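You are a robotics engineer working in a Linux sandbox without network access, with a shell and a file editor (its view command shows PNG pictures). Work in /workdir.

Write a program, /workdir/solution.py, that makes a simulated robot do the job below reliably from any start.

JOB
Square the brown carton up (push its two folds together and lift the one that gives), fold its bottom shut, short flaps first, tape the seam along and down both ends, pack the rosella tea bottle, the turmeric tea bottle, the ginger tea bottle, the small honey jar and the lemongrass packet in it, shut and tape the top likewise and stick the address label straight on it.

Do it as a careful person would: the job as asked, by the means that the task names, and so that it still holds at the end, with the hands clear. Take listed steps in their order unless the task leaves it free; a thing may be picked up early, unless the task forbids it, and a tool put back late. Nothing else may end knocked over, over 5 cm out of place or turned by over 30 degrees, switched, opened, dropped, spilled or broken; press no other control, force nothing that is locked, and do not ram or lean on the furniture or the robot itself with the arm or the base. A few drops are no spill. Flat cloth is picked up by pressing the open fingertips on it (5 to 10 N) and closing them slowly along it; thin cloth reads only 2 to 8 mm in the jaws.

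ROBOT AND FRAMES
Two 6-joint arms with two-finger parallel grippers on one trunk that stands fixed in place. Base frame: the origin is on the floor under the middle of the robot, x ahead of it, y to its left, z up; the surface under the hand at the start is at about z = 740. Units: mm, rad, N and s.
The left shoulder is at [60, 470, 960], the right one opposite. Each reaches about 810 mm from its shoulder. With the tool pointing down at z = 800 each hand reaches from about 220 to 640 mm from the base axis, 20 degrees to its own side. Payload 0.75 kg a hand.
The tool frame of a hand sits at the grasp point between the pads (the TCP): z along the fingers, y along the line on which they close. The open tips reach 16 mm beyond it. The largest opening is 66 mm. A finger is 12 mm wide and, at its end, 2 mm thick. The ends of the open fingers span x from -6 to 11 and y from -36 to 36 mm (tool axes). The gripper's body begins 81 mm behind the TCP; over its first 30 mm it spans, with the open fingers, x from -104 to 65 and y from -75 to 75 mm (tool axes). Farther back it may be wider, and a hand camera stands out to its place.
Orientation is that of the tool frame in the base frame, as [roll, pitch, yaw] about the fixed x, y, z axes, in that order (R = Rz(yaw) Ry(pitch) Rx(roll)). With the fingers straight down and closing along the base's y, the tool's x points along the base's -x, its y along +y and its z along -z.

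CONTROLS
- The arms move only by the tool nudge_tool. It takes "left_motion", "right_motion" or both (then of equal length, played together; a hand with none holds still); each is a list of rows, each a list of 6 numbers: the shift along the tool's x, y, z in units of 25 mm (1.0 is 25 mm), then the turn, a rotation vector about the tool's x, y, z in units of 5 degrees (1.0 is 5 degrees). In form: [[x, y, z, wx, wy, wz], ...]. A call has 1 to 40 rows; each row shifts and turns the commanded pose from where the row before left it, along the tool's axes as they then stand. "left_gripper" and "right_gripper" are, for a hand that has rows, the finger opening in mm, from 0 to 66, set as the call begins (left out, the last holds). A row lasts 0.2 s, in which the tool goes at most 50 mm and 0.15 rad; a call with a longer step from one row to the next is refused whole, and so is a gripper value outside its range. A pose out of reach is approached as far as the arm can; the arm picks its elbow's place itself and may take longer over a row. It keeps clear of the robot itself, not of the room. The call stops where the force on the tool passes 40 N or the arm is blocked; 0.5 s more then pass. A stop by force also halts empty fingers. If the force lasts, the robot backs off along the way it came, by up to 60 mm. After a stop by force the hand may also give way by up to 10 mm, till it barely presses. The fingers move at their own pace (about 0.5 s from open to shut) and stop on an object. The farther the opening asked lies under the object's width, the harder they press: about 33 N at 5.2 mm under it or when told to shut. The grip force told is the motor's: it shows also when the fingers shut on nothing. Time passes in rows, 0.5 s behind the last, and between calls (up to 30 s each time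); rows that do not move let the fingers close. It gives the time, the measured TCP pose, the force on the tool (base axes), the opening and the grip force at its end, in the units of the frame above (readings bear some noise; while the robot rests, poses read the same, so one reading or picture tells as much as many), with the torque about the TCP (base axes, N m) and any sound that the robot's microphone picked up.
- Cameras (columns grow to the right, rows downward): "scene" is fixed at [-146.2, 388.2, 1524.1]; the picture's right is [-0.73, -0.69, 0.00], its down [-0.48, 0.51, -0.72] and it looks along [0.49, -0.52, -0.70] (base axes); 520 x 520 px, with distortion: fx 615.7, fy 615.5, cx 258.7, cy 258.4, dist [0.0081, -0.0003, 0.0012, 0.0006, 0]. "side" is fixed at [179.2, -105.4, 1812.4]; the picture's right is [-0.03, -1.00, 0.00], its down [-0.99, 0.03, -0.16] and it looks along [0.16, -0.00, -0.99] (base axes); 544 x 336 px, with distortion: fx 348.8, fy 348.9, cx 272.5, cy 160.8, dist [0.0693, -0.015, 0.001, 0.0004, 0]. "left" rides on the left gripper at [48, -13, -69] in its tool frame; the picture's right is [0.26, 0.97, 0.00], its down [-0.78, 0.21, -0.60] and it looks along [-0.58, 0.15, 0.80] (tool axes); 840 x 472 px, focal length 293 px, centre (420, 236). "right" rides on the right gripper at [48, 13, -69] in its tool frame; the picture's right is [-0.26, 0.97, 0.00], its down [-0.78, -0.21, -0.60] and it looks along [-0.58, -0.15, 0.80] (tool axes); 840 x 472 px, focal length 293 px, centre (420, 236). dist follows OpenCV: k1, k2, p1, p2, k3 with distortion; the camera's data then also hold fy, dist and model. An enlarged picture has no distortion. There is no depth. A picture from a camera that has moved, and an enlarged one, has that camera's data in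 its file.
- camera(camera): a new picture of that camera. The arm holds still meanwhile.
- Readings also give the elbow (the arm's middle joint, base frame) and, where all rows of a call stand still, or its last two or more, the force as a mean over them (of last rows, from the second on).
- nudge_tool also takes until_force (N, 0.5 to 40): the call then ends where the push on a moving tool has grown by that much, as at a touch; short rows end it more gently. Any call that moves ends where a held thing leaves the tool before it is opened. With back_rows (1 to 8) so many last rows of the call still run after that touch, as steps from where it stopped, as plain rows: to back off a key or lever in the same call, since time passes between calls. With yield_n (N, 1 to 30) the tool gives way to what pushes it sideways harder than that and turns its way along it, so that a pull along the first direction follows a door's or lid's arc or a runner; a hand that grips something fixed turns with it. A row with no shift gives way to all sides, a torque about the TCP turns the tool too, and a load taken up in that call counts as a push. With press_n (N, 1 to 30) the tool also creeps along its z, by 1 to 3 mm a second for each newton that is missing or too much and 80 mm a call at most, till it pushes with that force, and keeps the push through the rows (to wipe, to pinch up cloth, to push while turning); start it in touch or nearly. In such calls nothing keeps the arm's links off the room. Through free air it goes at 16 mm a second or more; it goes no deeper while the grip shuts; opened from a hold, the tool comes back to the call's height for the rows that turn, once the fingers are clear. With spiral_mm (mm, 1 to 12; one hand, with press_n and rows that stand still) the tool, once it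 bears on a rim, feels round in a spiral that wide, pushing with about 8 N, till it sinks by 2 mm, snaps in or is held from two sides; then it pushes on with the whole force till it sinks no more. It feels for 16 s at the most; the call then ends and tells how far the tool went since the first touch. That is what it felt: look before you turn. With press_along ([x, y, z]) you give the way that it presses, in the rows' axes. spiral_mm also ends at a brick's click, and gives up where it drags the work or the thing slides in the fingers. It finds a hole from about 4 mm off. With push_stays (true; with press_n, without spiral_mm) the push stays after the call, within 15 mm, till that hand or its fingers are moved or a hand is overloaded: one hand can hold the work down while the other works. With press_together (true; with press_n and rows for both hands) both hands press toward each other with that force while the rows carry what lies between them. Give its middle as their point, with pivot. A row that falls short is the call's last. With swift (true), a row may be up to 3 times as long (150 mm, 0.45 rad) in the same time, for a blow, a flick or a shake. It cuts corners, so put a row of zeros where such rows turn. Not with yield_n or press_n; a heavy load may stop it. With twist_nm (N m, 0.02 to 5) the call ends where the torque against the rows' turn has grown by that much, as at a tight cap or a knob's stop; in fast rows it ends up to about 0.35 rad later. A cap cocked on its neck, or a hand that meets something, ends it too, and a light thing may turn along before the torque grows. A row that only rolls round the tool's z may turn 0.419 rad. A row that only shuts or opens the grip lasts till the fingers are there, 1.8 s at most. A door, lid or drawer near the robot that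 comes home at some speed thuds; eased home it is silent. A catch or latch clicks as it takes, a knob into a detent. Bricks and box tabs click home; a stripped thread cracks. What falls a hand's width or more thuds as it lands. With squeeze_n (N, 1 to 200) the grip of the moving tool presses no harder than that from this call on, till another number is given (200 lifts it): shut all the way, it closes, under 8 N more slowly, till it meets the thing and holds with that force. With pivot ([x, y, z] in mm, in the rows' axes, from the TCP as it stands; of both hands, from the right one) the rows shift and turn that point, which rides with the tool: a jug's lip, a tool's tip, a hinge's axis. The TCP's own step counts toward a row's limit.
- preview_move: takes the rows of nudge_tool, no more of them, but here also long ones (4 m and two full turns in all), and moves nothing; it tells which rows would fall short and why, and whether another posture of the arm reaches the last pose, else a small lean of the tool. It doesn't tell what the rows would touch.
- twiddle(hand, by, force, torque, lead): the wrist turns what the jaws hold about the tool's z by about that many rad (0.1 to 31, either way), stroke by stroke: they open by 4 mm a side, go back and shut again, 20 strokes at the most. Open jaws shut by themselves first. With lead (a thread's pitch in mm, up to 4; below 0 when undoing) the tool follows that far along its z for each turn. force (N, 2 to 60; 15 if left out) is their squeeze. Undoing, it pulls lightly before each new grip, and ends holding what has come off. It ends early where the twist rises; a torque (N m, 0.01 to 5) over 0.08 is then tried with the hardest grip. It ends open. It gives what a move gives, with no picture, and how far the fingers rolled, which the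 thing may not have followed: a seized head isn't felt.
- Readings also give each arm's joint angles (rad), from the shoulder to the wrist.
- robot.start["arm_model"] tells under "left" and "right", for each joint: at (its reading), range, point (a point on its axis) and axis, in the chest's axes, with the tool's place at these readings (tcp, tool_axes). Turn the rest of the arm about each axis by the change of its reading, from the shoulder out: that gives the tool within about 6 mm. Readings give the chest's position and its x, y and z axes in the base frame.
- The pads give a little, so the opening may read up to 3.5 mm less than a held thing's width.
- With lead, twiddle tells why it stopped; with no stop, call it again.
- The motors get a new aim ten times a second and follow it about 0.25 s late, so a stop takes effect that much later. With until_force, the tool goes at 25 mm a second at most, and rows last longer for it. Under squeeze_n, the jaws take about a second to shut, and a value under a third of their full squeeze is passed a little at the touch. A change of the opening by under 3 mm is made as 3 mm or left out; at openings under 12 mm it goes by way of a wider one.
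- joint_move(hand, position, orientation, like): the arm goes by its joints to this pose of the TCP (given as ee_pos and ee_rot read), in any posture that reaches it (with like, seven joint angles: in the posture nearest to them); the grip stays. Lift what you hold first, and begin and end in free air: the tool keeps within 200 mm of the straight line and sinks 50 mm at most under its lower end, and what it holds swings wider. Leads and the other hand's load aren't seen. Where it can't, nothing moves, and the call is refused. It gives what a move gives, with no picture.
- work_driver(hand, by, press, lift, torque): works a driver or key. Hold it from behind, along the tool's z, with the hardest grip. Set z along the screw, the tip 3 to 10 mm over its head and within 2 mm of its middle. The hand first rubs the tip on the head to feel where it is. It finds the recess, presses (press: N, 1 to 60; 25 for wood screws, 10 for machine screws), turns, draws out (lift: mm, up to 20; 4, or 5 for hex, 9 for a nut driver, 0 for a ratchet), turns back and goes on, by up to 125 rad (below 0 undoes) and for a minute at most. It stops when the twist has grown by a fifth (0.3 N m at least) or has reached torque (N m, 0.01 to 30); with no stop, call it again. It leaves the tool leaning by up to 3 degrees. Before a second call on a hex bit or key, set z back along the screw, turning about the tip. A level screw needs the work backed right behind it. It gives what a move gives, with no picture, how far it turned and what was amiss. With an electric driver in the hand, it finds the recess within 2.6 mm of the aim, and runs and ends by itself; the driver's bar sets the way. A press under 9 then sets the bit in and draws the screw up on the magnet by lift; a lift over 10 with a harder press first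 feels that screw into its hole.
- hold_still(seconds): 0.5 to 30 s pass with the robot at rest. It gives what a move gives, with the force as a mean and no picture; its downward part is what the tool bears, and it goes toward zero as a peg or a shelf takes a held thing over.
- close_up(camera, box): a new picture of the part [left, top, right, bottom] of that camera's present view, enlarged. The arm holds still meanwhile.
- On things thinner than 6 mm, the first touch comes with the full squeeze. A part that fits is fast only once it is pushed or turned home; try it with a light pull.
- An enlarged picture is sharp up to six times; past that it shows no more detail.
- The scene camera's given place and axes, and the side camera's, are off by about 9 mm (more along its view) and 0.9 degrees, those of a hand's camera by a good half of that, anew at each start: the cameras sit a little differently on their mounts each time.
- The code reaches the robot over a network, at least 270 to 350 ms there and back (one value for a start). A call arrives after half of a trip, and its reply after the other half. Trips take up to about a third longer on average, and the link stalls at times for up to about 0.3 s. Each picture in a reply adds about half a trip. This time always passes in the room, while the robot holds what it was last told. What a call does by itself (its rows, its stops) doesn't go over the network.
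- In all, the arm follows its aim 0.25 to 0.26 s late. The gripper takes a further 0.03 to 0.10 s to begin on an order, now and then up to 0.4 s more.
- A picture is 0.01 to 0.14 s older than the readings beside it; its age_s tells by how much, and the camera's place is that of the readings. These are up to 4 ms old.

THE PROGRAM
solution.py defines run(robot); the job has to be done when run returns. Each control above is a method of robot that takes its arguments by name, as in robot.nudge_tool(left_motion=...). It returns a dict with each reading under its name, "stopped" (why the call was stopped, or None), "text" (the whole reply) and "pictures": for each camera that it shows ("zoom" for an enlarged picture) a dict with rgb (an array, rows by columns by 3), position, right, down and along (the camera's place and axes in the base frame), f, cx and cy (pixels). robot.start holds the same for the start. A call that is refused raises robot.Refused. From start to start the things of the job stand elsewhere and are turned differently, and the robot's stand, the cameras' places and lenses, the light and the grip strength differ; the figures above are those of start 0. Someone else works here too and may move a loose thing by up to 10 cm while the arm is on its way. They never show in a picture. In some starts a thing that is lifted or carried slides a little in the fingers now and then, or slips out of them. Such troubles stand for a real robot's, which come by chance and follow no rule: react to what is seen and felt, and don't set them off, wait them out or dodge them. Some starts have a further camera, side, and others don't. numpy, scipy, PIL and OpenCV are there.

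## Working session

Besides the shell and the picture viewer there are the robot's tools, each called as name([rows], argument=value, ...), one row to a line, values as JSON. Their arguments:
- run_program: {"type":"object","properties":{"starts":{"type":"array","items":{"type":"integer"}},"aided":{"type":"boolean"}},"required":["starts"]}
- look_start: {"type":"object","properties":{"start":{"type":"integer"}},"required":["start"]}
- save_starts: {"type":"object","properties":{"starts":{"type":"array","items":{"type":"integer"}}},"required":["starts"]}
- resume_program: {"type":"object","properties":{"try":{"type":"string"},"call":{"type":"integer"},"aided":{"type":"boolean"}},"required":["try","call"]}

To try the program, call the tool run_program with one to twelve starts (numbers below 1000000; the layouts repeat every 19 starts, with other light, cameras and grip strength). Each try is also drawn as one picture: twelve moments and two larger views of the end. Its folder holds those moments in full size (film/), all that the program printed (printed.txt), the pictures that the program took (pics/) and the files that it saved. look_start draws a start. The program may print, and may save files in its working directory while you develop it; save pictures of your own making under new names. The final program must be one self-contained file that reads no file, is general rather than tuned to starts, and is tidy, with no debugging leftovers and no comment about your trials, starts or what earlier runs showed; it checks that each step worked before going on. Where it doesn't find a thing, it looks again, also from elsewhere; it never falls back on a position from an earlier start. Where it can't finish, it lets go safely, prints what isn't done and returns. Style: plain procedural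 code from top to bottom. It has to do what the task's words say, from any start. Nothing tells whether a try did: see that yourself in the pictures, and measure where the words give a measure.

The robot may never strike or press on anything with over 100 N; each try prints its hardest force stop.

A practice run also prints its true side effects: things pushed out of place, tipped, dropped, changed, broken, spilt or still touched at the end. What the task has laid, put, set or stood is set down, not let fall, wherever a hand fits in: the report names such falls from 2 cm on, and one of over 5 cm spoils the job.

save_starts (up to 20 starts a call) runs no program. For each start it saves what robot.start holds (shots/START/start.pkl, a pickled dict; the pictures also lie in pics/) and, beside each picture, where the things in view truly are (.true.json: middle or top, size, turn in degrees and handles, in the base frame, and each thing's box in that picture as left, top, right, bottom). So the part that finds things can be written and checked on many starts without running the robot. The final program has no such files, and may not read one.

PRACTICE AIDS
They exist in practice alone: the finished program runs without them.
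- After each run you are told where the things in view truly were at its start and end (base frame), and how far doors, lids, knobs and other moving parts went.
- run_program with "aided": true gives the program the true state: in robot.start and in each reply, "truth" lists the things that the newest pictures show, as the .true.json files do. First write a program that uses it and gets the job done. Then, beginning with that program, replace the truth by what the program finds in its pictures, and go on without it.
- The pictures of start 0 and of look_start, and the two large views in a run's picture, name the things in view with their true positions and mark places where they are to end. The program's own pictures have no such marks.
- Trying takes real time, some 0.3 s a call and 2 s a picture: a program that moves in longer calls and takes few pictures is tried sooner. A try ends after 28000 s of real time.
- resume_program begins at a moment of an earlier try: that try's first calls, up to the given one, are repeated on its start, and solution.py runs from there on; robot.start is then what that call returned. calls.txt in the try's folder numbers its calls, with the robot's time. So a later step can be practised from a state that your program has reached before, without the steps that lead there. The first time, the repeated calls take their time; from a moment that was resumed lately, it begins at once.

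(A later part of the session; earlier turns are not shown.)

```bash
cd /workdir/dev; cat s5.py | sed -n 55,190p; for s in 9 6 13 37 38 20 27 30 33 35 40; do echo "## $s"; ./lg 083 $s 6 6 | grep "^ *true" | tr '\n' ';' | cut -c1-300; echo;  ./lg 083 $s 7 7 | grep -o "lt=[0-9]*" | cut -d= -f2 | sort -n | tail -1;  ./lg 083 $s 7 7 | grep -o "rt=[0-9]*" | cut -d= -f2 | sort -n | tail -1; ./lg 083 $s 7 7 | grep "^carton" | cut -c1-150; done
```

```text
        rest("left")
        before = dict(G["carton"])
        if tape_shares(views_from_above((1, -1), 85))[0] < 0.85:
            place_carton(B=raised(before["B"], UPRIGHT - STILTS), shear=-before["shear"], flaps=[0, 0, 0, 0], depth=UPRIGHT)
            return look_at_carton(20, 20)
        look_at_carton(25)
    raise Trouble("the carton does not turn over")


def berth_for(name, lean):
    """The most room that a good and the hand have near its berth, the good's frame there, and the hand's pose in that frame."""
    x, y, floor, headings, _, tilt = BERTHS[name]
    B, good, best = G["carton"]["B"], kind_of(name), (-2000, None)
    solids, D = obstacles(name, "table", "inside"), pose([0, 0, good["height"] - good["depth"]], down(0, rad(lean)))
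    body = np.array([(0, 0, z, good["radius"]) for z in (25, 45, 65)]) if name.startswith("bottle") else None
    later = [solid(B @ pose(BERTHS[n][:3]), (0, 0), (0, 0), (0, 90), 20) for n in G["goods"] if n != name]
    for heading in headings:
        for dx, dy, _ in grid((-6, 7), (-12, 13), 0, 2).reshape(-1, 3) if body is not None else [(0, 0, 0)]:
            S = B @ pose([x + dx, y + dy, floor], Rx(rad(tilt)) @ Rz(rad(heading)))
            room = 9 if body is None else distance(carried(S, body), solids + later) - 0.3 * abs(dx) - 0.1 * abs(dy)
            if room > best[0]:
                hand = room_for("right", [raised(S @ D, h) for h in (0, 30, 60, 90)], width_of(name) + 10, solids)
                best = max(best, (min(room, hand), S), key=lambda b: b[0])
    note("berth", name, lean, round(best[0], 1), at(inv(B), best[1][:3, 3]))  #D
    return *best, D


def packing_plan(name, T, S, D):
    """The right hand's grip on a good that stands in frame T and its free way up and over the berth S; None if there is none."""
    solids, width, lean = obstacles(name, "table"), width_of(name), deg(math.acos(-D[2, 2]))
    top, load = G["carton"]["B"][2, 3] + 88, carried(inv(D), good_balls(name))
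    over = raised(S @ D, top - S[2, 3])
    for P in grips("right", name, (lean,), T)[:6]:
        for more in (0, 8, 16, 24):
            up = raised(P @ pose([0, 0, 0], Ry(rad(-more))), top - TABLE)
            path = between("right", raised(P, 60), up, 4) + between("right", up, over, 14)[1:]
            if room_for("right", path, width, solids, load) > 6:
                return P, path
    return None


def hand_over_spots(name, S, D):
    """Free spots from which the right hand can pack a good, even if that comes to stand a little off."""
    middle, present = at(G["carton"]["B"], [190, 110, 0]), G["goods"][name][:3, 3]
    spots = free_spots(name, (215, 480), (-10, 140), lambda p: 0.5 * np.linalg.norm((p - middle)[:2]) + 30 * (np.linalg.norm(p - present) < 16))
    if name == "packet":
        spots = [pose(T[:3, 3], Rz(bearing("right", T[:3, 3]) + rad(turn))) for T in spots[::5] for turn in (0, 20, -20)]
    sure, tight = [], []
    for T in spots if name == "packet" else spots[::5]:
        if len(sure) < 40 and packing_plan(name, T, S, D):
            found = sure if all(packing_plan(name, shifted(T, d), S, D) for d in ([6, 9, 0], [-6, -6, 0])) else tight
            found += [pose(T[:3, 3], Rz(rad(turn)) @ T[:3, :3]) for turn in ((0, 180) if name == "packet" else (0, -45, 45, -90, 90))]
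    return sure, tight


def rename(a, b):
    """Swap the names of two bottles."""
    A, B = G["goods"][a], G["goods"][b]
    stand_good(a, B)
    stand_good(b, A)


def put_in(name, S, D, plan):
    """Carry a good into the carton with the right hand and see that it stands there."""
    rest("left")
    P, path = plan
    G["goods"][name] = pose(G["goods"][name][:3, 3], P[:3, :3] @ D[:3, :3].T)
    note("pack", name, show_frame(G["goods"][name]))  #D
    inward = -0.3 * BERTHS[name][0] * G["carton"]["B"][:3, 0]
    carry("right", name, P, path, S, 66 if name == "packet" else width_of(name) + 9, inward)
    stand_good(name, pose(S[:3, 3], Rz(heading_of(S))))
    G["packed"][name] = G["goods"].pop(name)
    if name in look_inside():
        print(f"The {name.split()[0]} was let go in the carton but is not seen standing there.")


def pack_good(name):
    """One step toward packing a good: it is put in, brought to the right hand, or what hinders that is stood aside."""
    lean, alike = BERTHS[name][4], [n for n in G["goods"] if n.split()[0] == name.split()[0]]
    rename(name, min(alike, key=lambda n: G["goods"][n][1, 3] - 1000 * bool(grips("left", n) or grips("right", n, (lean,)))))
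    berths = [berth_for(name, lean + more) for more in (0, 6)]
    berths = [(S, D) for room, S, D in berths if room >= min(4, berths[0][0])]
    for S, D in berths:
        plan = packing_plan(name, G["goods"][name], S, D)
        if plan:
            return put_in(name, S, D, plan)
    first = first_to_move(name)
    if first == name:
        for S, D in berths:
            sure, tight = hand_over_spots(name, S, D)
            plan = transfer_plan(name, sure) or transfer_plan(name, tight)
            note("spots", len(sure), len(tight))  #D
            if plan:
                return transfer(name, plan)
        first = first_to_move(min(G["goods"], key=lambda n: np.linalg.norm(G["goods"][n][:3, 3] - [300, 60, TABLE]) + 1000 * (n == name)))
    stand_aside(first, (190, 390), lambda p: -0.1 * np.linalg.norm(p - G["goods"][name][:3, 3]))


def look_inside():
    """Measure the carton and the goods in it; returns the names of those that are not seen where they were put."""
    before, unseen = G["carton"]["B"], []
    views, B = look_at_carton(10, out=60)[:2], G["carton"]["B"]
    for name, T in G["packed"].items():
        T, kind = B @ inv(before) @ T, name.split()[0]
        spots = spots_of(views, kind, *(T[:2, 3:] + [-70, 71]), 3, T[2, 3])
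        score, seen = next(((s, S) for s, S in spots if np.linalg.norm((S - T)[:2, 3]) < 25), (0, T))
        seen = pose([*seen[:2, 3], T[2, 3]], seen[:3, :3])
        stand_good(name, pinned(views, kind, seen)[0] if score > 0.33 else T)
        G["packed"][name] = G["goods"].pop(name)
        note("inside", name, round(score, 2), at(inv(B), G["packed"][name][:3, 3])[:2]); audit_packed(name, G["packed"][name])  #D
        unseen += [name] * int(score < 0.17)
    return unseen


def pack():
    """Spread the long flaps and pack the goods, the low ones first."""
    centre_carton()
    for peak in (76, 84):
        if max(G["carton"]["flaps"][:2]) > -22:
            spread_flaps(peak)
            rest("left")
            look_at_carton(12, 25)
    for _ in range(25):
        if not G["goods"]:
            return
        look_for_goods()
        make_room()
        try:
            pack_good(min(G["goods"], key=list(BERTHS).index))
        except Trouble as why:
            report(why)
            withdraw(*[hand for hand in SIDES if tool(hand)[2, 3] < 960])
            look_inside()
    raise Trouble("the goods cannot all be packed")
## 9
 true [29.9 -44.4 -98.] tilt 0; true [30.2 -44.8 -98.] tilt 0; true [27.3 48.9 -101.] tilt 0; true [29.8 -44.9 -98.] tilt 0; true [26.1 48.7 -101.] tilt 0; true [46.7 3.2 -79.] tilt 0; true [30. -44.8 -98.] tilt 0; true [26.1 48.8 -101.] tilt 0; true [46.7 3.3 -79.] tilt 0; true [-3.3 -2.8 -79.] til

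138
144
carton 0.52 #911 (352,-157,67) shear 3 flaps [-32 -36 74 68] | off [54.1 146. 5.5] yaw 1.1 th 87 [-33.0, -35.7, 64.3, 70.0]
carton 0.51 #948 (352,-157,67) shear 3 flaps [-32 -36 90 95] | off [53.8 145.6 5.5] yaw 0.8 th 87 [-33.0, -35.7, 90.0, 84.5]
carton 0.50 #975 (352,-159,67) shear 2 flaps [50 46 92 92] | off [57.1 144.1 5.5] yaw 0.5 th 89 [46.0, 45.8, 87.8, 87.7]
## 6
 true [32.9 -45.9 -98.] tilt 0; true [32.5 -46. -98.] tilt 0; true [24.3 47.6 -101.] tilt 0; true [34.5 -45.2 -98.] tilt 0; true [24.8 48.2 -101.] tilt 0; true [51.8 -1.2 -79.] tilt 0; true [34.4 -45.1 -98.] tilt 0; true [24.6 48.3 -101.] tilt 0; true [51.7 -1. -79.] tilt 0; true [-2.6 -3.1 -79.] ti

138
144
carton 0.54 #898 (350,-162,67) shear 4 flaps [-36 -34 74 68] | off [48.7 146.7 5.5] yaw -1.0 th 87 [-33.6, -37.4, 64.4, 69.5]
carton 0.55 #935 (347,-166,69) shear 3 flaps [-42 -32 89 87] | off [47.8 143.1 5.5] yaw 0.5 th 87 [-33.5, -37.3, 82.2, 84.3]
carton 0.52 #962 (348,-163,68) shear 1 flaps [48 50 92 92] | off [54.3 142.2 5.5] yaw -0.2 th 89 [45.0, 46.5, 87.0, 87.2]
## 13
 true [28.9 -44.6 -98.] tilt 0; true [29.2 -44.4 -98.] tilt 0; true [27.8 45.9 -101.] tilt 0; true [28.9 -44.3 -98.] tilt 0; true [25.8 45.9 -101.] tilt 0; true [48.5 3.4 -79.] tilt 0; true [29.5 -44.7 -98.] tilt 0; true [27.6 45.5 -101.] tilt 0; true [49.7 2.8 -79.] tilt 0; true [-2. -0.4 -79.] til

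138
162
carton 0.53 #937 (375,-161,66) shear 5 flaps [-37 -37 72 67] | off [51.3 140.2 5.5] yaw -1.7 th 87 [-35.3, -35.1, 63.8, 68.0]
carton 0.52 #977 (376,-164,67) shear 5 flaps [-38 -35 99 87] | off [50.1 139.1 5.5] yaw -1.1 th 87 [-35.2, -35.0, 82.3, 94.3]
carton 0.52 #997 (372,-165,67) shear 4 flaps [-42 -35 98 81] | off [50.3 136.9 5.5] yaw -1.0 th 87 [-35.2, -35.0, 83.3, 94.3]
carton 0.38 #1024 (381,-176,58) shear 11 flaps [53 47 96 90] | off [41.5 87.8 5.5] yaw 0.7 th 88 [5.1, 40.8, 87.0, 94.2]
carton 0.56 #1024 (405,-128,57) shear 4 flaps [43 6 98 91] | off [74.6 131.6 5.5] yaw -0.2 th 88 [5.1, 40.8, 87.0, 94.2]
carton 0.53 #1051 (404,-126,58) shear 4 flaps [54 47 98 92] | off [74.6 132.6 5.5] yaw -0.0 th 88 [46.4, 49.3, 88.5, 94.2]
## 37
 true [32.8 -48.2 -98.] tilt 0; true [34.9 -44.1 -98.] tilt 0; true [30.1 48.5 -101.] tilt 0; true [35.4 -42.8 -98.] tilt 0; true [30.5 49.8 -101.] tilt 0; true [49.6 2.5 -79.] tilt 0; true [35.1 -42.6 -98.] tilt 0; true [30.3 50. -101.] tilt 0; true [49.4 2.7 -79.] tilt 0; true [0.4 -1.9 -79.] tilt

138
144
carton 0.50 #960 (346,-159,68) shear 4 flaps [-35 -33 72 70] | off [47. 144.8 5.5] yaw 0.0 th 87 [-32.2, -37.0, 65.2, 67.9]
carton 0.49 #993 (343,-160,68) shear 4 flaps [-39 -32 89 86] | off [46.7 145.3 5.5] yaw -0.8 th 87 [-32.2, -37.0, 81.2, 84.5]
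carton 0.49 #1013 (338,-158,68) shear 4 flaps [-39 -32 90 87] | off [47.2 144.6 5.5] yaw -0.8 th 87 [-32.2, -37.0, 82.6, 84.4]
carton 0.51 #1040 (337,-153,65) shear 2 flaps [51 46 92 92] | off [61.2 140.6 5.5] yaw -0.2 th 90 [45.4, 46.4, 86.9, 87.0]
## 38
 true [32.4 -47.8 -98.] tilt 0; true [32.3 -47.9 -98.] tilt 0; true [26.8 47.1 -101.] tilt 0; true [34. -47. -98.] tilt 0; true [26.7 47.9 -101.] tilt 0; true [50.5 0.4 -79.] tilt 0; true [33.9 -47.1 -98.] tilt 0; true [26.9 47.9 -101.] tilt 0; true [50.6 0.3 -79.] tilt 0; true [-1.2 -3.4 -79.] tilt

138
144
carton 0.53 #841 (351,-161,67) shear 4 flaps [-38 -31 75 69] | off [49.5 142.2 5.5] yaw -1.8 th 87 [-35.3, -36.8, 64.9, 72.2]
carton 0.54 #874 (352,-162,70) shear 3 flaps [-41 -33 90 86] | off [47.2 143. 5.5] yaw 0.6 th 87 [-35.2, -36.8, 80.8, 84.7]
carton 0.52 #895 (349,-162,69) shear 3 flaps [-42 -33 90 97] | off [48.3 143.1 5.5] yaw -0.1 th 87 [-35.2, -36.7, 90.0, 84.6]
carton 0.52 #922 (350,-165,66) shear 3 flaps [49 51 94 88] | off [56.4 140.3 5.5] yaw -1.0 th 89 [45.6, 46.4, 87.8, 87.8]
## 20
 true [29. -49.8 -98.] tilt 0; true [28.8 -50. -98.] tilt 0; true [25.3 47. -101.] tilt 0; true [28.5 -49.7 -98.] tilt 0; true [25.3 47.3 -101.] tilt 0; true [49. 3.9 -79.] tilt 0; true [29. -49.7 -98.] tilt 0; true [25.4 47.4 -101.] tilt 0; true [49.3 4.1 -79.] tilt 0; true [-0.8 -2. -79.] tilt 0; 

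138
144
carton 0.51 #901 (362,-157,67) shear 4 flaps [-37 -34 72 67] | off [50.6 144.1 5.5] yaw -0.7 th 87 [-33.7, -36.5, 63.5, 68.9]
carton 0.53 #938 (360,-160,67) shear 3 flaps [-41 -32 90 86] | off [51.2 141.1 5.5] yaw 0.5 th 87 [-33.7, -36.5, 80.2, 85.1]
carton 0.51 #960 (359,-155,67) shear 4 flaps [-34 -35 90 87] | off [51.4 145.1 5.5] yaw -1.0 th 87 [-33.6, -36.5, 82.9, 85.1]
carton 0.51 #987 (361,-147,67) shear 1 flaps [51 44 92 92] | off [57.9 145.8 5.5] yaw 0.2 th 89 [43.7, 45.8, 86.9, 87.1]
## 27
 true [30.5 -51.9 -98.] tilt 0; true [30.4 -51.8 -98.] tilt 0; true [29.9 45.3 -101.] tilt 0; true [30.6 -52.1 -98.] tilt 0; true [29.8 45. -101.] tilt 0; true [48.4 -3.6 -79.] tilt 0; true [30. -51.2 -98.] tilt 0; true [29.7 45. -101.] tilt 0; true [48.2 -3.6 -79.] tilt 0; true [-2.6 -7.9 -79.] til

138
144
carton 0.50 #937 (353,-165,69) shear 3 flaps [-40 -30 96 72] | off [48.1 144.5 5.5] yaw 0.4 th 87 [-35.1, -36.5, 64.1, 89.9]
carton 0.50 #957 (349,-163,69) shear 3 flaps [-39 -31 76 90] | off [47.6 143.9 5.5] yaw 0.4 th 87 [-35.1, -36.5, 80.4, 70.7]
carton 0.48 #979 (352,-166,69) shear 4 flaps [-40 -31 99 90] | off [47.9 144.3 5.5] yaw 0.1 th 87 [-35.1, -36.5, 80.4, 93.1]
carton 0.53 #1007 (374,-144,61) shear 3 flaps [9 -10 92 86] | off [67.1 141.3 5.5] yaw -0.3 th 87 [-11.0, 4.6, 80.4, 87.3]
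carton 0.51 #1015 (373,-148,61) shear 3 flaps [5 -8 92 86] | off [65.5 138. 5.5] yaw -0.4 th 87 [-11.0, 4.6, 80.4, 87.3]
carton 0.51 #1035 (370,-146,62) shear 3 flaps [5 -11 92 88] | off [65.6 138.9 5.5] yaw -0.2 th 87 [-11.0, 4.5, 82.3, 87.3]
carton 0.48 #1063 (386,-134,60) shear 4 flaps [5 -3 92 89] | off [64.7 133.3 5.5] yaw -1.4 th 88 [-8.0, 6.5, 82.3, 85.6]
carton 0.49 #1071 (386,-134,60) shear 4 flaps [5 -3 92 88] | off [65.6 133.4 5.5] yaw -1.8 th 88 [-8.0, 6.5, 82.3, 85.6]
carton 0.50 #1098 (390,-127,60) shear 2 flaps [46 49 92 93] | off [73.4 134.5 5.5] yaw 0.1 th 89 [44.8, 45.7, 87.2, 87.3]
## 30
 true [32.7 -49.1 -98.] tilt 0; true [32.5 -48.8 -98.] tilt 0; true [34.3 -49.5 -98.] tilt 0; true [26.4 45.8 -101.] tilt 0; true [33.6 -49.7 -98.] tilt 0; true [26. 45.5 -101.] tilt 0; true [47.8 -1.8 -79.] tilt 0; true [33.8 -49.8 -98.] tilt 0; true [26. 45.5 -101.] tilt 0; true [47.9 -1.8 -79.] t

138
144
carton 0.53 #903 (348,-162,67) shear 4 flaps [-37 -34 76 67] | off [50.2 146.2 5.5] yaw -1.1 th 87 [-34.3, -37.6, 63.4, 71.2]
carton 0.56 #938 (342,-164,67) shear 3 flaps [-41 -30 90 87] | off [52.6 142.3 5.5] yaw -0.1 th 87 [-34.2, -37.6, 82.4, 85.2]
carton 0.51 #965 (347,-154,67) shear 2 flaps [49 49 92 93] | off [57.8 143.5 5.5] yaw 0.8 th 89 [44.9, 46.3, 87.4, 87.5]
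## 33
 true [31.6 -49.5 -98.] tilt 0; true [31.8 -48.7 -98.] tilt 0; true [23. 46.2 -101.] tilt 0; true [31.7 -49. -98.] tilt 0; true [23.1 45.9 -101.] tilt 0; true [47.9 0.9 -79.] tilt 0; true [31.5 -49.4 -99.] tilt 0; true [22.7 45.4 -101.] tilt 0; true [47.6 0.5 -79.] tilt 0; true [-2.2 -7.1 -79.] tilt

138
144
carton 0.55 #823 (352,-161,68) shear 4 flaps [-37 -32 75 68] | off [48.5 146.9 5.5] yaw -0.6 th 87 [-34.2, -37.2, 63.9, 70.3]
carton 0.55 #858 (349,-162,68) shear 4 flaps [-36 -32 89 86] | off [49.1 145.8 5.5] yaw -0.4 th 87 [-34.1, -37.1, 80.2, 85.0]
carton 0.55 #878 (347,-160,68) shear 4 flaps [-36 -32 89 87] | off [49. 146.8 5.5] yaw -0.4 th 87 [-34.1, -37.1, 82.3, 85.0]
carton 0.50 #905 (350,-153,64) shear 2 flaps [47 46 92 92] | off [63.4 140. 5.5] yaw -0.3 th 89 [43.4, 46.2, 87.0, 87.2]
## 35
 true [29.8 -46.5 -98.] tilt 0; true [28.9 -47.6 -98.] tilt 0; true [24.8 49.8 -101.] tilt 0; true [29.5 -47. -98.] tilt 0; true [25.1 50.3 -101.] tilt 0; true [48.4 0.4 -79.] tilt 0; true [28.9 -47.1 -98.] tilt 0; true [24.6 50.3 -101.] tilt 0; true [47.8 0.3 -79.] tilt 0; true [-0.9 -1.9 -79.] til

138
144
carton 0.58 #868 (351,-159,68) shear 4 flaps [-37 -33 77 68] | off [49.8 146.8 5.5] yaw -0.2 th 87 [-33.6, -38.2, 64.8, 72.3]
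carton 0.57 #904 (347,-161,67) shear 4 flaps [-36 -33 90 86] | off [51. 145.6 5.5] yaw -0.9 th 87 [-33.5, -38.2, 82.2, 85.6]
carton 0.56 #924 (342,-159,67) shear 4 flaps [-37 -33 90 94] | off [50.9 146.5 5.5] yaw 0.2 th 87 [-33.5, -38.1, 90.1, 85.6]
carton 0.56 #951 (345,-168,65) shear 4 flaps [46 48 93 93] | off [57.9 140.9 5.5] yaw -0.1 th 88 [45.9, 46.0, 88.2, 88.2]
## 40
 true [31. -44.1 -98.] tilt 0; true [31. -44.7 -98.] tilt 0; true [25.6 46.5 -101.] tilt 0; true [30.6 -46.3 -98.] tilt 0; true [25.3 45. -101.] tilt 0; true [45.2 3.4 -79.] tilt 0; true [30.8 -44.3 -98.] tilt 0; true [25.5 46.9 -101.] tilt 0; true [45.4 5.4 -79.] tilt 0; true [-5.4 -5.5 -79.] tilt 

138
144
carton 0.56 #919 (351,-158,66) shear 4 flaps [-38 -31 76 69] | off [53.2 143.3 5.5] yaw 0.3 th 87 [-34.1, -37.7, 65.2, 71.7]
carton 0.54 #953 (348,-158,66) shear 4 flaps [-38 -30 90 93] | off [53.2 143.3 5.5] yaw 0.1 th 87 [-34.1, -37.7, 88.6, 85.4]
carton 0.52 #980 (349,-157,66) shear 3 flaps [49 49 93 92] | off [56.6 143.3 5.5] yaw -0.1 th 88 [46.1, 46.1, 88.1, 88.1]
```

```bash
cd /workdir/dev; sed -n 1,54p s5.py; ./lg 083 31 3 3 | cut -c1-190 | sed -n '/^carton.*flaps \[-4 8/,$p' | head -70
```

```text
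# Where a good goes in the rim's frame (x, y, floor), and the hand's headings, lean and tilt there (degrees).
BERTHS = {
    "jar": (31, -47, -130.5, (-30, -45), 27, 0),
    "packet": (26, 49, -128, (0,), 20, 12),
    "bottle 1": (49, 0, -134, (0, -15, 15), 18, 0),
    "bottle 2": (0, 0, -134, (-30, -45, -15), 12, 0),
    "bottle 3": (-49, 0, -134, (180, 165, 195), 18, 0),
}


def roll_pose(C, turn, back=0):
    """The right hand's open fingertips astride the axis about which the carton is turned over."""
    angle = -rad(turn + 40)
    return C @ tip_at([-78.5 - back, 0, 0], Rx(angle) @ Ry(rad(12) * math.cos(angle)) @ axes(X, Z), (2, 0, 15))


def clamp(stations, back=0, squeeze=8, **options):
    """Take both hands, with the carton between them, through stations (frame on its axis, turn)."""
    push = stations[-1][0][:3, 0] * squeeze
    move([pivot_pose(C, back) for C, _ in stations], [roll_pose(C, turn, back) for C, turn in stations], push={"left": -push, "right": push}, **options)
    width = (at(tool("left"), (2, 0, 15)) - at(tool("right"), (2, 0, 15))) @ stations[-1][0][:3, 0]
    st(f"clamp {stations[-1][1]} width {width:.0f}"); spy()  #D
    if squeeze and not 145 < width < 172:
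        raise Trouble("the carton is not between the hands")


def roll_over():
    """Lift the carton between both hands, roll it half round and set it on its bottom at the work place."""
    C, high, low = raised(G["carton"]["B"], -92), raised(G["work"], 185), raised(G["work"], 96)
    go("right", raised(roll_pose(C, 0, 18), 80), 66, True)
    go("left", raised(pivot_pose(C, 40), 100), 0)
    clamp([(C, 0)], 14, 0, step=15)
    clamp([(C, 0)], 1, 0, step=6)
    clamp([(C, 0)], rest=4)
    clamp([(raised(C, 30), 0), (high, 0)], step=12)
    for turn in (0, 60, 120):
        clamp([(high, turn + more) for more in range(10, 61, 10)], turn=0.08)
    clamp([(raised(low, 18), 180)], step=15)
    clamp([(low, 180)], step=5)
    clamp([(low, 180)], 0, 0, rest=3)
    clamp([(low, 180)], 20, 0, step=8)
    clamp([(raised(low, 180), 180)], 35, 0)


def turn_over():
    for _ in range(3):
        try:
            roll_over()
            place_carton(B=raised(G["work"], STILTS))
        except Trouble as why:
            report(why)
            withdraw(*SIDES)
carton 0.52 #329 (347,-169,72) shear -2 flaps [-4 8 97 92] | off [-1.2 -4.7 0.5] yaw -0.5 th 87 [0.2, 0.4, 95.7, 95.5]
fold 0 behind [1. 0.] #336 t=683 |l [380 -52 1018] e=[0 1 1] F=[1 -2 3] g=0.0 |r [307 -278 1013] e=[-1 0 0] F=[0 0 4] g=0.0
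 C=[321 -236 881] -17.9/90 lb=96 lw=87 rb=96 rw=87
fold 0 behind [3. 2.] #337 t=685 |l [371 -81 1015] e=[1 2 -2] F=[-7 12 -3] g=0.0 |r [316 -249 1009] e=[-1 -2 -1] F=[-4 -5 -2] g=0.0
 C=[320 -237 881] -18.9/90 lb=96 lw=87 rb=96 rw=87
fold 20 behind [6. 3.] #338 t=687 |l [368 -100 1010] e=[6 6 -4] F=[-5 18 0] g=0.0 |r [323 -234 1002] e=[0 -5 -3] F=[-6 -13 0] g=0.0
 C=[322 -232 881] -19.9/90 bb=25 fb=14 lb=96 lw=87 rb=96 rw=87
fold 32 behind [4. 1.] #339 t=688 |l [369 -109 1000] e=[10 8 -9] F=[-4 21 0] g=0.0 |r [326 -227 995] e=[0 -5 -5] F=[-8 -12 1] g=0.0
 C=[325 -224 881] -20.9/90 bb=45 fb=15 lb=96 lw=87 rb=96 rw=87
fold 45 behind [-0. -2.] #340 t=690 |l [363 -120 993] e=[7 6 -9] F=[-3 15 1] g=0.0 |r [327 -219 988] e=[-1 -4 -6] F=[-5 -9 1] g=0.0
 C=[331 -212 881] -19.9/90 bb=67 fb=10 lb=96 lw=87 rb=96 rw=87
fold 75 behind [-13. -7.] #341 t=692 |l [343 -142 964] e=[-8 -1 -13] F=[-4 12 1] g=0.0 |r [329 -206 965] e=[-3 -3 -8] F=[0 -1 4] g=0.0
 C=[338 -196 881] -16.9/90 bb=76 fb=3 lb=92 lw=87 rb=96 rw=87
fold 90 behind [-13. -8.] #342 t=693 |l [342 -143 949] e=[-8 0 -13] F=[0 -4 6] g=0.0 |r [329 -204 954] e=[-4 -2 -8] F=[0 0 4] g=0.0
 C=[339 -193 881] -16.9/90 bb=86 fb=3 lb=92 lw=87 rb=95 rw=87
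fold 45 behind [0. -1.] #343 t=696 |l [355 -125 1001] e=[0 1 -1] F=[7 -15 1] g=0.0 |r [327 -215 992] e=[-1 0 -2] F=[1 1 -5] g=0.0
 C=[339 -193 881] -16.9/90 bb=44 fb=3 lb=92 lw=87 rb=95 rw=87
carton 0.37 #355 (348,-167,74) shear -3 flaps [4 47 94 100] | off [-16.1 -45.6 0.5] yaw 0.5 th 87 [43.6, 2.7, 92.3, 95.4]
carton 0.56 #355 (365,-121,74) shear -4 flaps [44 5 94 99] | off [-1.3 1. 0.5] yaw 0.4 th 87 [43.6, 2.7, 92.3, 95.4]
centre (365,-121,74)
carton 0.57 #372 (355,-161,68) shear -3 flaps [44 3 94 101] | off [0.6 0.4 0.5] yaw -0.4 th 87 [43.4, 2.3, 92.2, 95.4]
fold 0 behind [-2. 1.] #380 t=765 |l [377 -88 1010] e=[-2 1 -3] F=[-4 6 0] g=0.0 |r [310 -265 1023] e=[0 -1 -1] F=[0 0 3] g=0.0
 C=[322 -230 881] -21.9/90 bb=43 fb=2 lb=92 lw=87 rb=95 rw=87
fold 0 behind [1. 2.] #381 t=767 |l [371 -105 995] e=[0 2 -1] F=[-5 11 -2] g=0.0 |r [319 -242 1021] e=[-1 -2 -1] F=[-4 -4 -2] g=0.0
 C=[322 -230 881] -21.9/90 bb=43 fb=2 lb=92 lw=87 rb=95 rw=87
fold 20 behind [-4. -1.] #382 t=769 |l [370 -112 980] e=[2 3 -7] F=[-6 15 2] g=0.0 |r [328 -218 1015] e=[-1 0 -3] F=[-5 -8 1] g=0.0
 C=[326 -222 890] -21.9/93 bb=76 fb=12 lb=92 lw=87 rb=95 rw=87
fold 32 behind [-6. -1.] #383 t=770 |l [370 -114 975] e=[3 3 -9] F=[-5 14 2] g=0.0 |r [332 -208 1008] e=[-2 -1 -4] F=[-5 -8 0] g=0.0
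 C=[330 -212 897] -21.9/96 bb=87 bt=4 fb=9 lb=92 lw=87 rb=95 rw=87
fold 45 behind [-4. -3.] #384 t=772 |l [369 -117 973] e=[3 2 -6] F=[-1 8 7] g=0.0 |r [336 -200 997] e=[-1 -3 -7] F=[-4 -8 1] g=0.0
 C=[334 -201 900] -21.9/98 bb=90 bt=8 fb=7 lb=92 lw=87 rb=95 rw=87
fold 75 behind [-15. 2.] #385 t=774 |l [360 -123 952] e=[-4 0 -15] F=[0 0 5] g=0.0 |r [344 -184 979] e=[1 -2 2] F=[-5 -7 15] g=0.0
 C=[343 -185 905] -21.9/102 bb=89 fb=3 lb=91 lw=88 rb=95 rw=88
fold 90 behind [-13. 19.] #386 t=775 |l [362 -122 949] e=[-3 1 -13] F=[1 -2 6] g=0.0 |r [350 -181 981] e=[5 0 19] F=[-7 -10 29] g=0.0
 C=[349 -182 908] -21.9/103 bb=90 lb=95 lw=90 rb=95 rw=90
fold 0 behind [-0. -0.] #387 t=780 |l [370 -107 996] e=[-2 0 0] F=[8 -15 1] g=0.0 |r [320 -240 1021] e=[0 0 -1] F=[5 5 0] g=0.0
 C=[346 -190 909] -18.9/102 bb=50 lb=91 lw=87 rb=95 rw=87
TROUBLE a flap does not give
carton 0.58 #402 (360,-161,72) shear -4 flaps [48 5 92 99] | off [-1.6 0.7 0.5] yaw 0.6 th 87 [47.8, 1.6, 91.1, 95.1]
fold 0 behind [-0. 0.] #410 t=822 |l [377 -91 1012] e=[0 0 -1] F=[1 -2 3] g=0.0 |r [322 -265 1025] e=[0 0 0] F=[1 0 4] g=0.0
 C=[332 -232 881] -18.9/90 bb=48 lb=91 lw=87 rb=95 rw=87
fold 0 behind [-0. 1.] #411 t=823 |l [371 -107 993] e=[-1 0 -1] F=[-5 11 -2] g=0.0 |r [329 -242 1022] e=[0 -1 0] F=[-4 -5 -2] g=0.0
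 C=[332 -231 882] -18.9/90 bb=48 lb=91 lw=87 rb=95 rw=87
fold 20 behind [-6. -0.] #412 t=825 |l [370 -113 977] e=[1 2 -8] F=[-5 14 1] g=0.0 |r [335 -218 1015] e=[-2 0 -2] F=[-4 -7 0] g=0.0
 C=[335 -221 892] -18.9/94 bb=81 bt=2 fb=10 lb=91 lw=87 rb=95 rw=87
fold 32 behind [-8. -2.] #413 t=827 |l [370 -115 971] e=[2 2 -10] F=[-4 15 3] g=0.0 |r [338 -208 1007] e=[-2 -1 -5] F=[-6 -8 0] g=0.0
 C=[339 -212 896] -18.9/96 bb=90 bt=6 fb=8 lb=91 lw=87 rb=95 rw=87
fold 45 behind [-5. -2.] #414 t=828 |l [371 -117 971] e=[3 2 -6] F=[-3 10 6] g=0.0 |r [343 -202 996] e=[0 -4 -7] F=[-5 -10 0] g=0.0
 C=[342 -204 896] -18.9/97 bb=90 bt=11 fb=9 lb=91 lw=87 rb=95 rw=87
fold 75 behind [-16. -8.] #415 t=830 |l [363 -122 951] e=[-4 0 -16] F=[2 -2 5] g=0.0 |r [345 -185 968] e=[-3 -2 -9] F=[1 0 4] g=0.0
 C=[351 -167 881] -18.9/90 bb=82 lb=91 lw=87 rb=95 rw=87
fold 90 behind [-14. -9.] #416 t=832 |l [362 -123 947] e=[-4 0 -14] F=[1 -4 6] g=0.0 |r [347 -184 952] e=[-3 -3 -9] F=[0 1 4] g=0.0
 C=[351 -167 881] -18.9/90 bb=85 lb=91 lw=87 rb=95 rw=87
fold 45 behind [-1. -1.] #417 t=835 |l [366 -119 977] e=[-2 0 0] F=[1 -1 -5] g=0.0 |r [343 -198 1001] e=[-1 0 -2] F=[0 1 -6] g=0.0
 C=[351 -166 881] -18.9/90 bb=54 lb=91 lw=87 rb=95 rw=87
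carton 0.29 #429 (352,-151,63) shear -10 flaps [25 47 90 90] | off [-44.9 -46.1 0.5] yaw -7.7 th 87 [52.8, 1.7, 91.0, 95.0]
carton 0.53 #429 (379,-95,70) shear -2 flaps [55 3 93 95] | off [-0.5 -0. 0.5] yaw -0.8 th 87 [52.8, 1.7, 91.0, 95.0]
centre (379,-95,70)
carton 0.56 #446 (354,-162,69) shear -4 flaps [53 6 92 96] | off [-2.6 1.4 0.5] yaw 0.2 th 87 [52.6, 2.5, 91.0, 95.0]
fold 0 behind [1. 1.] #454 t=913 |l [373 -97 1012] e=[0 1 1] F=[0 -1 3] g=0.0 |r [312 -265 1024] e=[0 -1 -1] F=[1 -1 5] g=0.0
 C=[324 -232 881] -20.9/90 bb=53 bt=2 fb=2 lb=91 lw=87 rb=95 rw=87
fold 0 behind [-0. 2.] #455 t=915 |l [367 -111 990] e=[0 1 -1] F=[-6 13 -1] g=0.0 |r [320 -241 1021] e=[-1 -2 -1] F=[-4 -5 -2] g=0.0
 C=[324 -232 882] -20.9/90 bb=53 bt=2 fb=3 lb=91 lw=87 rb=95 rw=87
fold 20 behind [-4. -0.] #456 t=917 |l [369 -115 975] e=[4 3 -7] F=[-6 14 2] g=0.0 |r [328 -218 1015] e=[-2 0 -2] F=[-5 -8 -1] g=0.0
 C=[329 -221 892] -20.9/94 bb=84 bt=3 fb=9 lb=91 lw=87 rb=95 rw=87
fold 32 behind [-6. -1.] #457 t=919 |l [369 -116 971] e=[4 3 -9] F=[-4 14 4] g=0.0 |r [333 -209 1007] e=[-1 -1 -5] F=[-6 -9 -1] g=0.0
 C=[333 -212 895] -20.9/96 bb=90 bt=7 fb=9 lb=91 lw=87 rb=95 rw=87
fold 45 behind [-4. -3.] #458 t=920 |l [369 -118 970] e=[6 3 -6] F=[-1 8 7] g=0.0 |r [337 -202 995] e=[0 -4 -7] F=[-5 -10 0] g=0.0
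 C=[336 -203 894] -20.9/96 bb=90 bt=14 fb=9 lb=91 lw=87 rb=95 rw=87
fold 75 behind [4. -6.] #459 t=922 |l [382 -113 968] e=[20 11 2] F=[3 3 16] g=0.0 |r [348 -198 967] e=[5 -14 -9] F=[-4 -12 10] g=0.0
```

```bash
cd /workdir/dev; cat lf.py; ./lf.py 082 | cut -c1-200; ./lf.py 083 | cut -c1-200; grep -n "lead" bak82/s3.py | head
```

```text
#!/usr/bin/env python3
"""lf.py run...: the long flaps' split while they are folded"""
import sys,glob,re
for run in sys.argv[1:]:
  for d in sorted(glob.glob(f'/workdir/runs/{int(run):03d}_start*')):
    L=open(d+'/log.txt').read().split('\n'); step=0
    for i,l in enumerate(L):
        if l.startswith('=='): step=int(l.split()[1])
        if l.startswith('fold 32 '):
            out=[]; j=i
            while not L[j].startswith('fold 0'): j-=1
            c0=None
            for k in range(j,i+10):
                if L[k].startswith('fold') and 'C=' in L[k+1]:
                    v=dict(re.findall(r'(\w+)=(-?\d+)',L[k+1])); e='b' if step==3 else 't'
                    c=[float(x) for x in re.search(r'C=\[([^\]]*)\]',L[k+1]).group(1).split()]; y=float(re.search(r'\] *(-?[\d.]+)/',L[k+1]).group(1))
                    if c0 is None: c0=c;y0=y; out.append(f"sh {v.get('l'+e)},{v.get('r'+e)} w{v.get('lw')}"); continue
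                    b=re.search(r'behind \[([^\]]*)\]',L[k]).group(1).replace('.','').split()
                    out.append(f"{L[k].split()[1]}: {v.get('b'+e,0)}/{v.get('f'+e,0)} b{b[0]},{b[1]} d{(c[0]-c0[0])*.375+(c[1]-c0[1])*.927:.0f} y{y-y0:.0f}")
            print(d[-11:].replace('_start','/').lstrip('/'),step,' | '.join(out[:5]))
082/10 3 sh 94,96 w87 | 20: 22/19 b5,2 d4 y-2 | 32: 36/31 b1,1 d4 y-2 | 45: 49/44 b1,0 d4 y-2 | 75: 90/83 b-7,-3 d4 y-2
082/10 7 sh 82,84 w87 | 20: 24/16 b0,2 d4 y-1 | 32: 33/26 b1,3 d3 y-1 | 45: 46/39 b-0,1 d3 y-1 | 75: 78/71 b-4,1 d3 y-1
082/13 3 sh 97,97 w87 | 20: 22/17 b9,2 d6 y-2 | 32: 34/28 b7,2 d6 y-2 | 45: 48/42 b5,1 d6 y-2 | 75: 90/85 b-7,-2 d5 y-2
082/15 3 sh 96,96 w87 | 20: 22/16 b6,1 d5 y-2 | 32: 35/27 b4,0 d6 y-2 | 45: 50/40 b1,-0 d5 y-2 | 75: 90/78 b-9,-1 d4 y-2
082/15 7 sh 83,84 w87 | 20: 20/17 b1,2 d-0 y0 | 32: 29/28 b2,1 d-1 y0 | 45: 41/40 b1,0 d-1 y0 | 75: 75/71 b-3,-0 d-1 y0
082/17 3 sh 97,96 w87 | 20: 19/21 b6,1 d1 y-1 | 32: 35/31 b1,2 d1 y-1 | 45: 49/46 b0,1 d0 y-1 | 75: 83/85 b-1,-3 d0 y-1
082/17 7 sh 83,85 w88 | 20: 25/15 b2,1 d6 y-2 | 32: 37/26 b-1,1 d6 y-2 | 45: 49/39 b-1,-1 d6 y-2 | 75: 82/72 b-5,0 d6 y-2
082/18 3 sh 94,95 w87 | 20: 19/19 b6,1 d4 y-2 | 32: 33/32 b3,-0 d4 y-2 | 45: 46/45 b3,-1 d4 y-2 | 75: 90/83 b-7,-3 d4 y-2
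082/21 3 sh 93,95 w87 | 20: 20/21 b5,1 d2 y-1 | 32: 33/34 b3,0 d2 y-1 | 45: 46/47 b2,0 d1 y-1 | 75: 88/87 b-5,-3 d1 y-1
082/21 7 sh 83,86 w87 | 20: 26/13 b2,2 d7 y0 | 32: 38/19 b3,2 d10 y0 | 45: 52/34 b0,-0 d11 y0 | 75: 80/70 b-3,1 d11 y0
082/3 3 sh 94,97 w87 | 20: 18/19 b6,3 d3 y-2 | 32: 32/34 b3,1 d3 y-2 | 45: 48/46 b1,-0 d3 y-2 | 75: 90/86 b-6,-5 d4 y-2
082/3 7 sh 83,86 w87 | 20: 25/12 b2,3 d7 y-1 | 32: 35/19 b4,2 d11 y-2 | 45: 51/35 b0,0 d11 y-2 | 75: 83/68 b-5,1 d11 y-2
082/4 3 sh 93,96 w87 | 20: 20/19 b6,2 d2 y-1 | 32: 33/31 b3,1 d2 y-1 | 45: 48/44 b1,-0 d2 y-1 | 75: 90/80 b-7,-2 d2 y-1
082/4 7 sh 82,84 w87 | 20: 23/16 b2,2 d6 y-1 | 32: 32/24 b3,3 d7 y-1 | 45: 46/37 b1,1 d7 y-1 | 75: 80/66 b-4,2 d7 y-1
082/5 3 sh 95,95 w87 | 20: 20/21 b3,2 d1 y-1 | 32: 32/33 b2,1 d1 y-1 | 45: 46/46 b1,-0 d1 y-1 | 75: 89/82 b-6,-2 d2 y-1
082/5 7 sh 82,85 w87 | 20: 24/13 b1,1 d6 y0 | 32: 33/20 b4,1 d11 y-1 | 45: 49/34 b0,-1 d11 y-1 | 75: 81/68 b-4,1 d11 y-1
082/6 3 sh 97,98 w87 | 20: 21/16 b5,2 d7 y0 | 32: 34/27 b3,1 d8 y0 | 45: 50/41 b0,0 d8 y0 | 75: 90/82 b-8,-2 d7 y0
082/6 7 sh 83,85 w88 | 20: 20/24 b0,-3 d0 y0 | 32: 30/32 b1,0 d0 y0 | 45: 41/42 b0,1 d0 y0 | 75: 72/72 b1,2 d0 y0
082/7 3 sh 96,97 w87 | 20: 21/17 b6,4 d2 y-1 | 32: 35/30 b3,1 d2 y-1 | 45: 50/44 b2,-0 d2 y-1 | 75: 90/81 b-6,-2 d2 y-1
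082/7 7 sh 82,85 w87 | 20: 25/13 b1,3 d3 y1 | 32: 34/20 b4,4 d6 y0 | 45: 48/35 b1,1 d6 y0 | 75: 82/67 b-4,2 d6 y0
083/13 3 sh 95,96 w87 | 20: 23/15 b8,3 d7 y-2 | 32: 38/28 b3,2 d7 y-2 | 45: 53/44 b1,-0 d7 y-2 | 75: 90/84 b-8,-2 d7 y-2
083/13 7 sh 83,94 w87 | 20: 32/2 b3,2 d14 y-6 | 32: 42/3 b7,3 d19 y-5 | 45: 46/4 b16,1 d23 y-6 | 75: 82/38 b-2,-3 d30 y-9
083/13 7 sh 87,94 w88 | 20: 59/27 b-5,0 d0 y0 | 32: 67/37 b-6,0 d0 y0 | 45: 72/48 b-5,-1 d0 y0 | 75: 90/80 b-8,-4 d0 y0
083/20 3 sh 92,95 w87 | 20: 20/15 b6,4 d4 y-2 | 32: 35/26 b3,2 d6 y-2 | 45: 51/41 b-0,1 d6 y-2 | 75: 90/82 b-8,-2 d5 y-2
083/20 7 sh 83,85 w87 | 20: 22/13 b2,3 d7 y1 | 32: 34/24 b0,2 d8 y1 | 45: 45/37 b0,1 d8 y1 | 75: 78/68 b-3,2 d8 y1
083/27 3 sh 95,96 w87 | 20: 18/15 b4,3 d3 y-1 | 32: 33/27 b1,2 d4 y-1 | 45: 45/40 b1,1 d4 y-1 | 75: 86/78 b-7,0 d3 y-1
083/27 7 sh 80,92 w87 | 20: 29/0 b2,1 d16 y-2 | 32: 32/0 b12,4 d18 y-3 | 45: 34/0 b23,-0 d24 y-7 | 0: 17/-11 b4,-1 d26 y-6
083/27 7 sh 82,87 w87 | 20: 34/0 b3,3 d12 y-4 | 32: 38/4 b11,4 d16 y-2 | 45: 40/6 b21,1 d26 y-2 | 0: 19/-8 b5,0 d22 y0
083/27 7 sh 82,86 w88 | 20: 31/13 b-4,2 d0 y0 | 32: 33/18 b6,2 d4 y-2 | 45: 48/34 b3,-1 d4 y-2 | 75: 78/69 b-3,-1 d4 y-2
083/30 3 sh 96,95 w87 | 20: 18/21 b5,2 d2 y-1 | 32: 31/32 b3,1 d2 y-1 | 45: 47/45 b0,0 d2 y-1 | 75: 88/83 b-6,-2 d3 y-1
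083/30 7 sh 82,85 w87 | 20: 22/12 b2,3 d5 y0 | 32: 34/17 b3,3 d9 y1 | 45: 48/30 b1,0 d9 y0 | 75: 80/66 b-3,1 d9 y0
083/31 3 sh 96,96 w87 | 20: 25/14 b6,3 d5 y-1 | 32: 45/15 b4,1 d14 y-2 | 45: 67/10 b-0,-2 d27 y-1 | 75: 76/3 b-13,-7 d45 y2
083/31 3 sh 92,95 w87 | 20: 76/12 b-4,-1 d9 y0 | 32: 87/9 b-6,-1 d20 y0 | 45: 90/7 b-4,-3 d31 y0 | 75: 89/3 b-15,2 d50 y0
083/31 3 sh 91,95 w87 | 20: 81/10 b-6,-0 d10 y0 | 32: 90/8 b-8,-2 d20 y0 | 45: 90/9 b-5,-2 d29 y0 | 75: 82/0 b-16,-8 d66 y0
083/31 3 sh 91,95 w87 | 20: 84/9 b-4,-0 d12 y0 | 32: 90/9 b-6,-1 d22 y0 | 45: 90/9 b-4,-3 d31 y0 | 75: 90/3 b4,-6 d45 y1
083/31 3 sh 91,95 w87 | 20: 80/9 b-2,0 d11 y0 | 32: 90/7 b-5,-2 d22 y0 | 45: 90/9 b-4,-2 d29 y0 | 75: 90/3 b4,-5 d46 y-1
083/33 3 sh 88,96 w87 | 20: 20/18 b5,1 d4 y-2 | 32: 35/29 b2,-0 d4 y-2 | 45: 50/41 b-0,1 d4 y-2 | 75: 86/81 b-5,-2 d1 y-2
083/33 7 sh 82,85 w87 | 20: 24/14 b1,2 d4 y0 | 32: 33/20 b3,3 d10 y-2 | 45: 47/34 b-0,1 d11 y-2 | 75: 80/66 b-5,2 d11 y-2
083/35 3 sh 96,95 w87 | 20: 21/19 b5,2 d3 y-2 | 32: 35/32 b2,0 d3 y-2 | 45: 49/45 b1,-1 d3 y-2 | 75: 90/84 b-7,-3 d3 y-2
083/35 7 sh 90,86 w87 | 20: 11/25 b4,1 d0 y0 | 32: 22/36 b3,0 d-1 y0 | 45: 36/47 b2,-1 d-1 y0 | 75: 73/77 b-0,-1 d-1 y0
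083/37 3 sh 96,97 w87 | 20: 20/19 b6,1 d4 y-2 | 32: 32/31 b4,0 d4 y-2 | 45: 48/44 b1,0 d3 y-2 | 75: 89/84 b-7,-3 d4 y-2
083/37 7 sh 82,84 w87 | 20: 22/16 b2,2 d6 y-2 | 32: 33/26 b1,2 d7 y-2 | 45: 46/39 b-1,0 d7 y-2 | 75: 80/71 b-5,1 d7 y-2
083/38 3 sh 92,95 w87 | 20: 23/17 b5,3 d4 y-2 | 32: 37/28 b2,2 d4 y-2 | 45: 54/42 b-1,1 d4 y-2 | 75: 90/82 b-6,-2 d3 y-2
083/38 7 sh 90,85 w87 | 20: 15/20 b6,1 d0 y0 | 32: 26/31 b5,0 d-0 y0 | 45: 40/42 b2,0 d-0 y0 | 75: 77/73 b-1,-0 d-0 y0
083/40 3 sh 94,96 w87 | 20: 20/19 b6,2 d4 y-2 | 32: 33/32 b4,0 d4 y-2 | 45: 47/46 b3,-0 d4 y-2 | 75: 90/86 b-6,-3 d3 y-2
083/40 7 sh 88,85 w87 | 20: 15/23 b6,0 d-0 y0 | 32: 28/34 b4,-0 d-0 y0 | 45: 42/44 b1,1 d-0 y0 | 75: 73/76 b1,-0 d-0 y0
083/6 3 sh 94,95 w87 | 20: 21/19 b5,2 d3 y-2 | 32: 34/31 b3,0 d3 y-2 | 45: 51/45 b-2,-0 d3 y-2 | 75: 89/84 b-7,-3 d3 y-2
083/6 7 sh 82,84 w87 | 20: 22/14 b2,3 d2 y1 | 32: 32/22 b3,3 d4 y1 | 45: 44/36 b2,2 d4 y1 | 75: 79/69 b-4,2 d4 y1
083/9 3 sh 95,96 w87 | 20: 18/23 b5,1 d1 y-1 | 32: 32/34 b2,1 d1 y-1 | 45: 42/47 b3,1 d1 y-1 | 75: 87/85 b-5,-4 d1 y-1
083/9 7 sh 90,84 w87 | 20: 10/24 b8,0 d-1 y0 | 32: 22/34 b5,0 d-1 y0 | 45: 36/46 b3,-1 d-1 y0 | 75: 68/77 b2,-2 d-1 y0
124:    spread, lead = 75 * math.sin(rad(max(0, -min(flaps.values())))), np.clip((flaps["left"] - flaps["right"]) / 3, -9, 9)
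129:        return on_flap(B, SIDES[hand] * X, fold + max(0, flaps[hand]) * (1 - fold / 90), 53 - SIDES[hand] * lead, R, clear)
```

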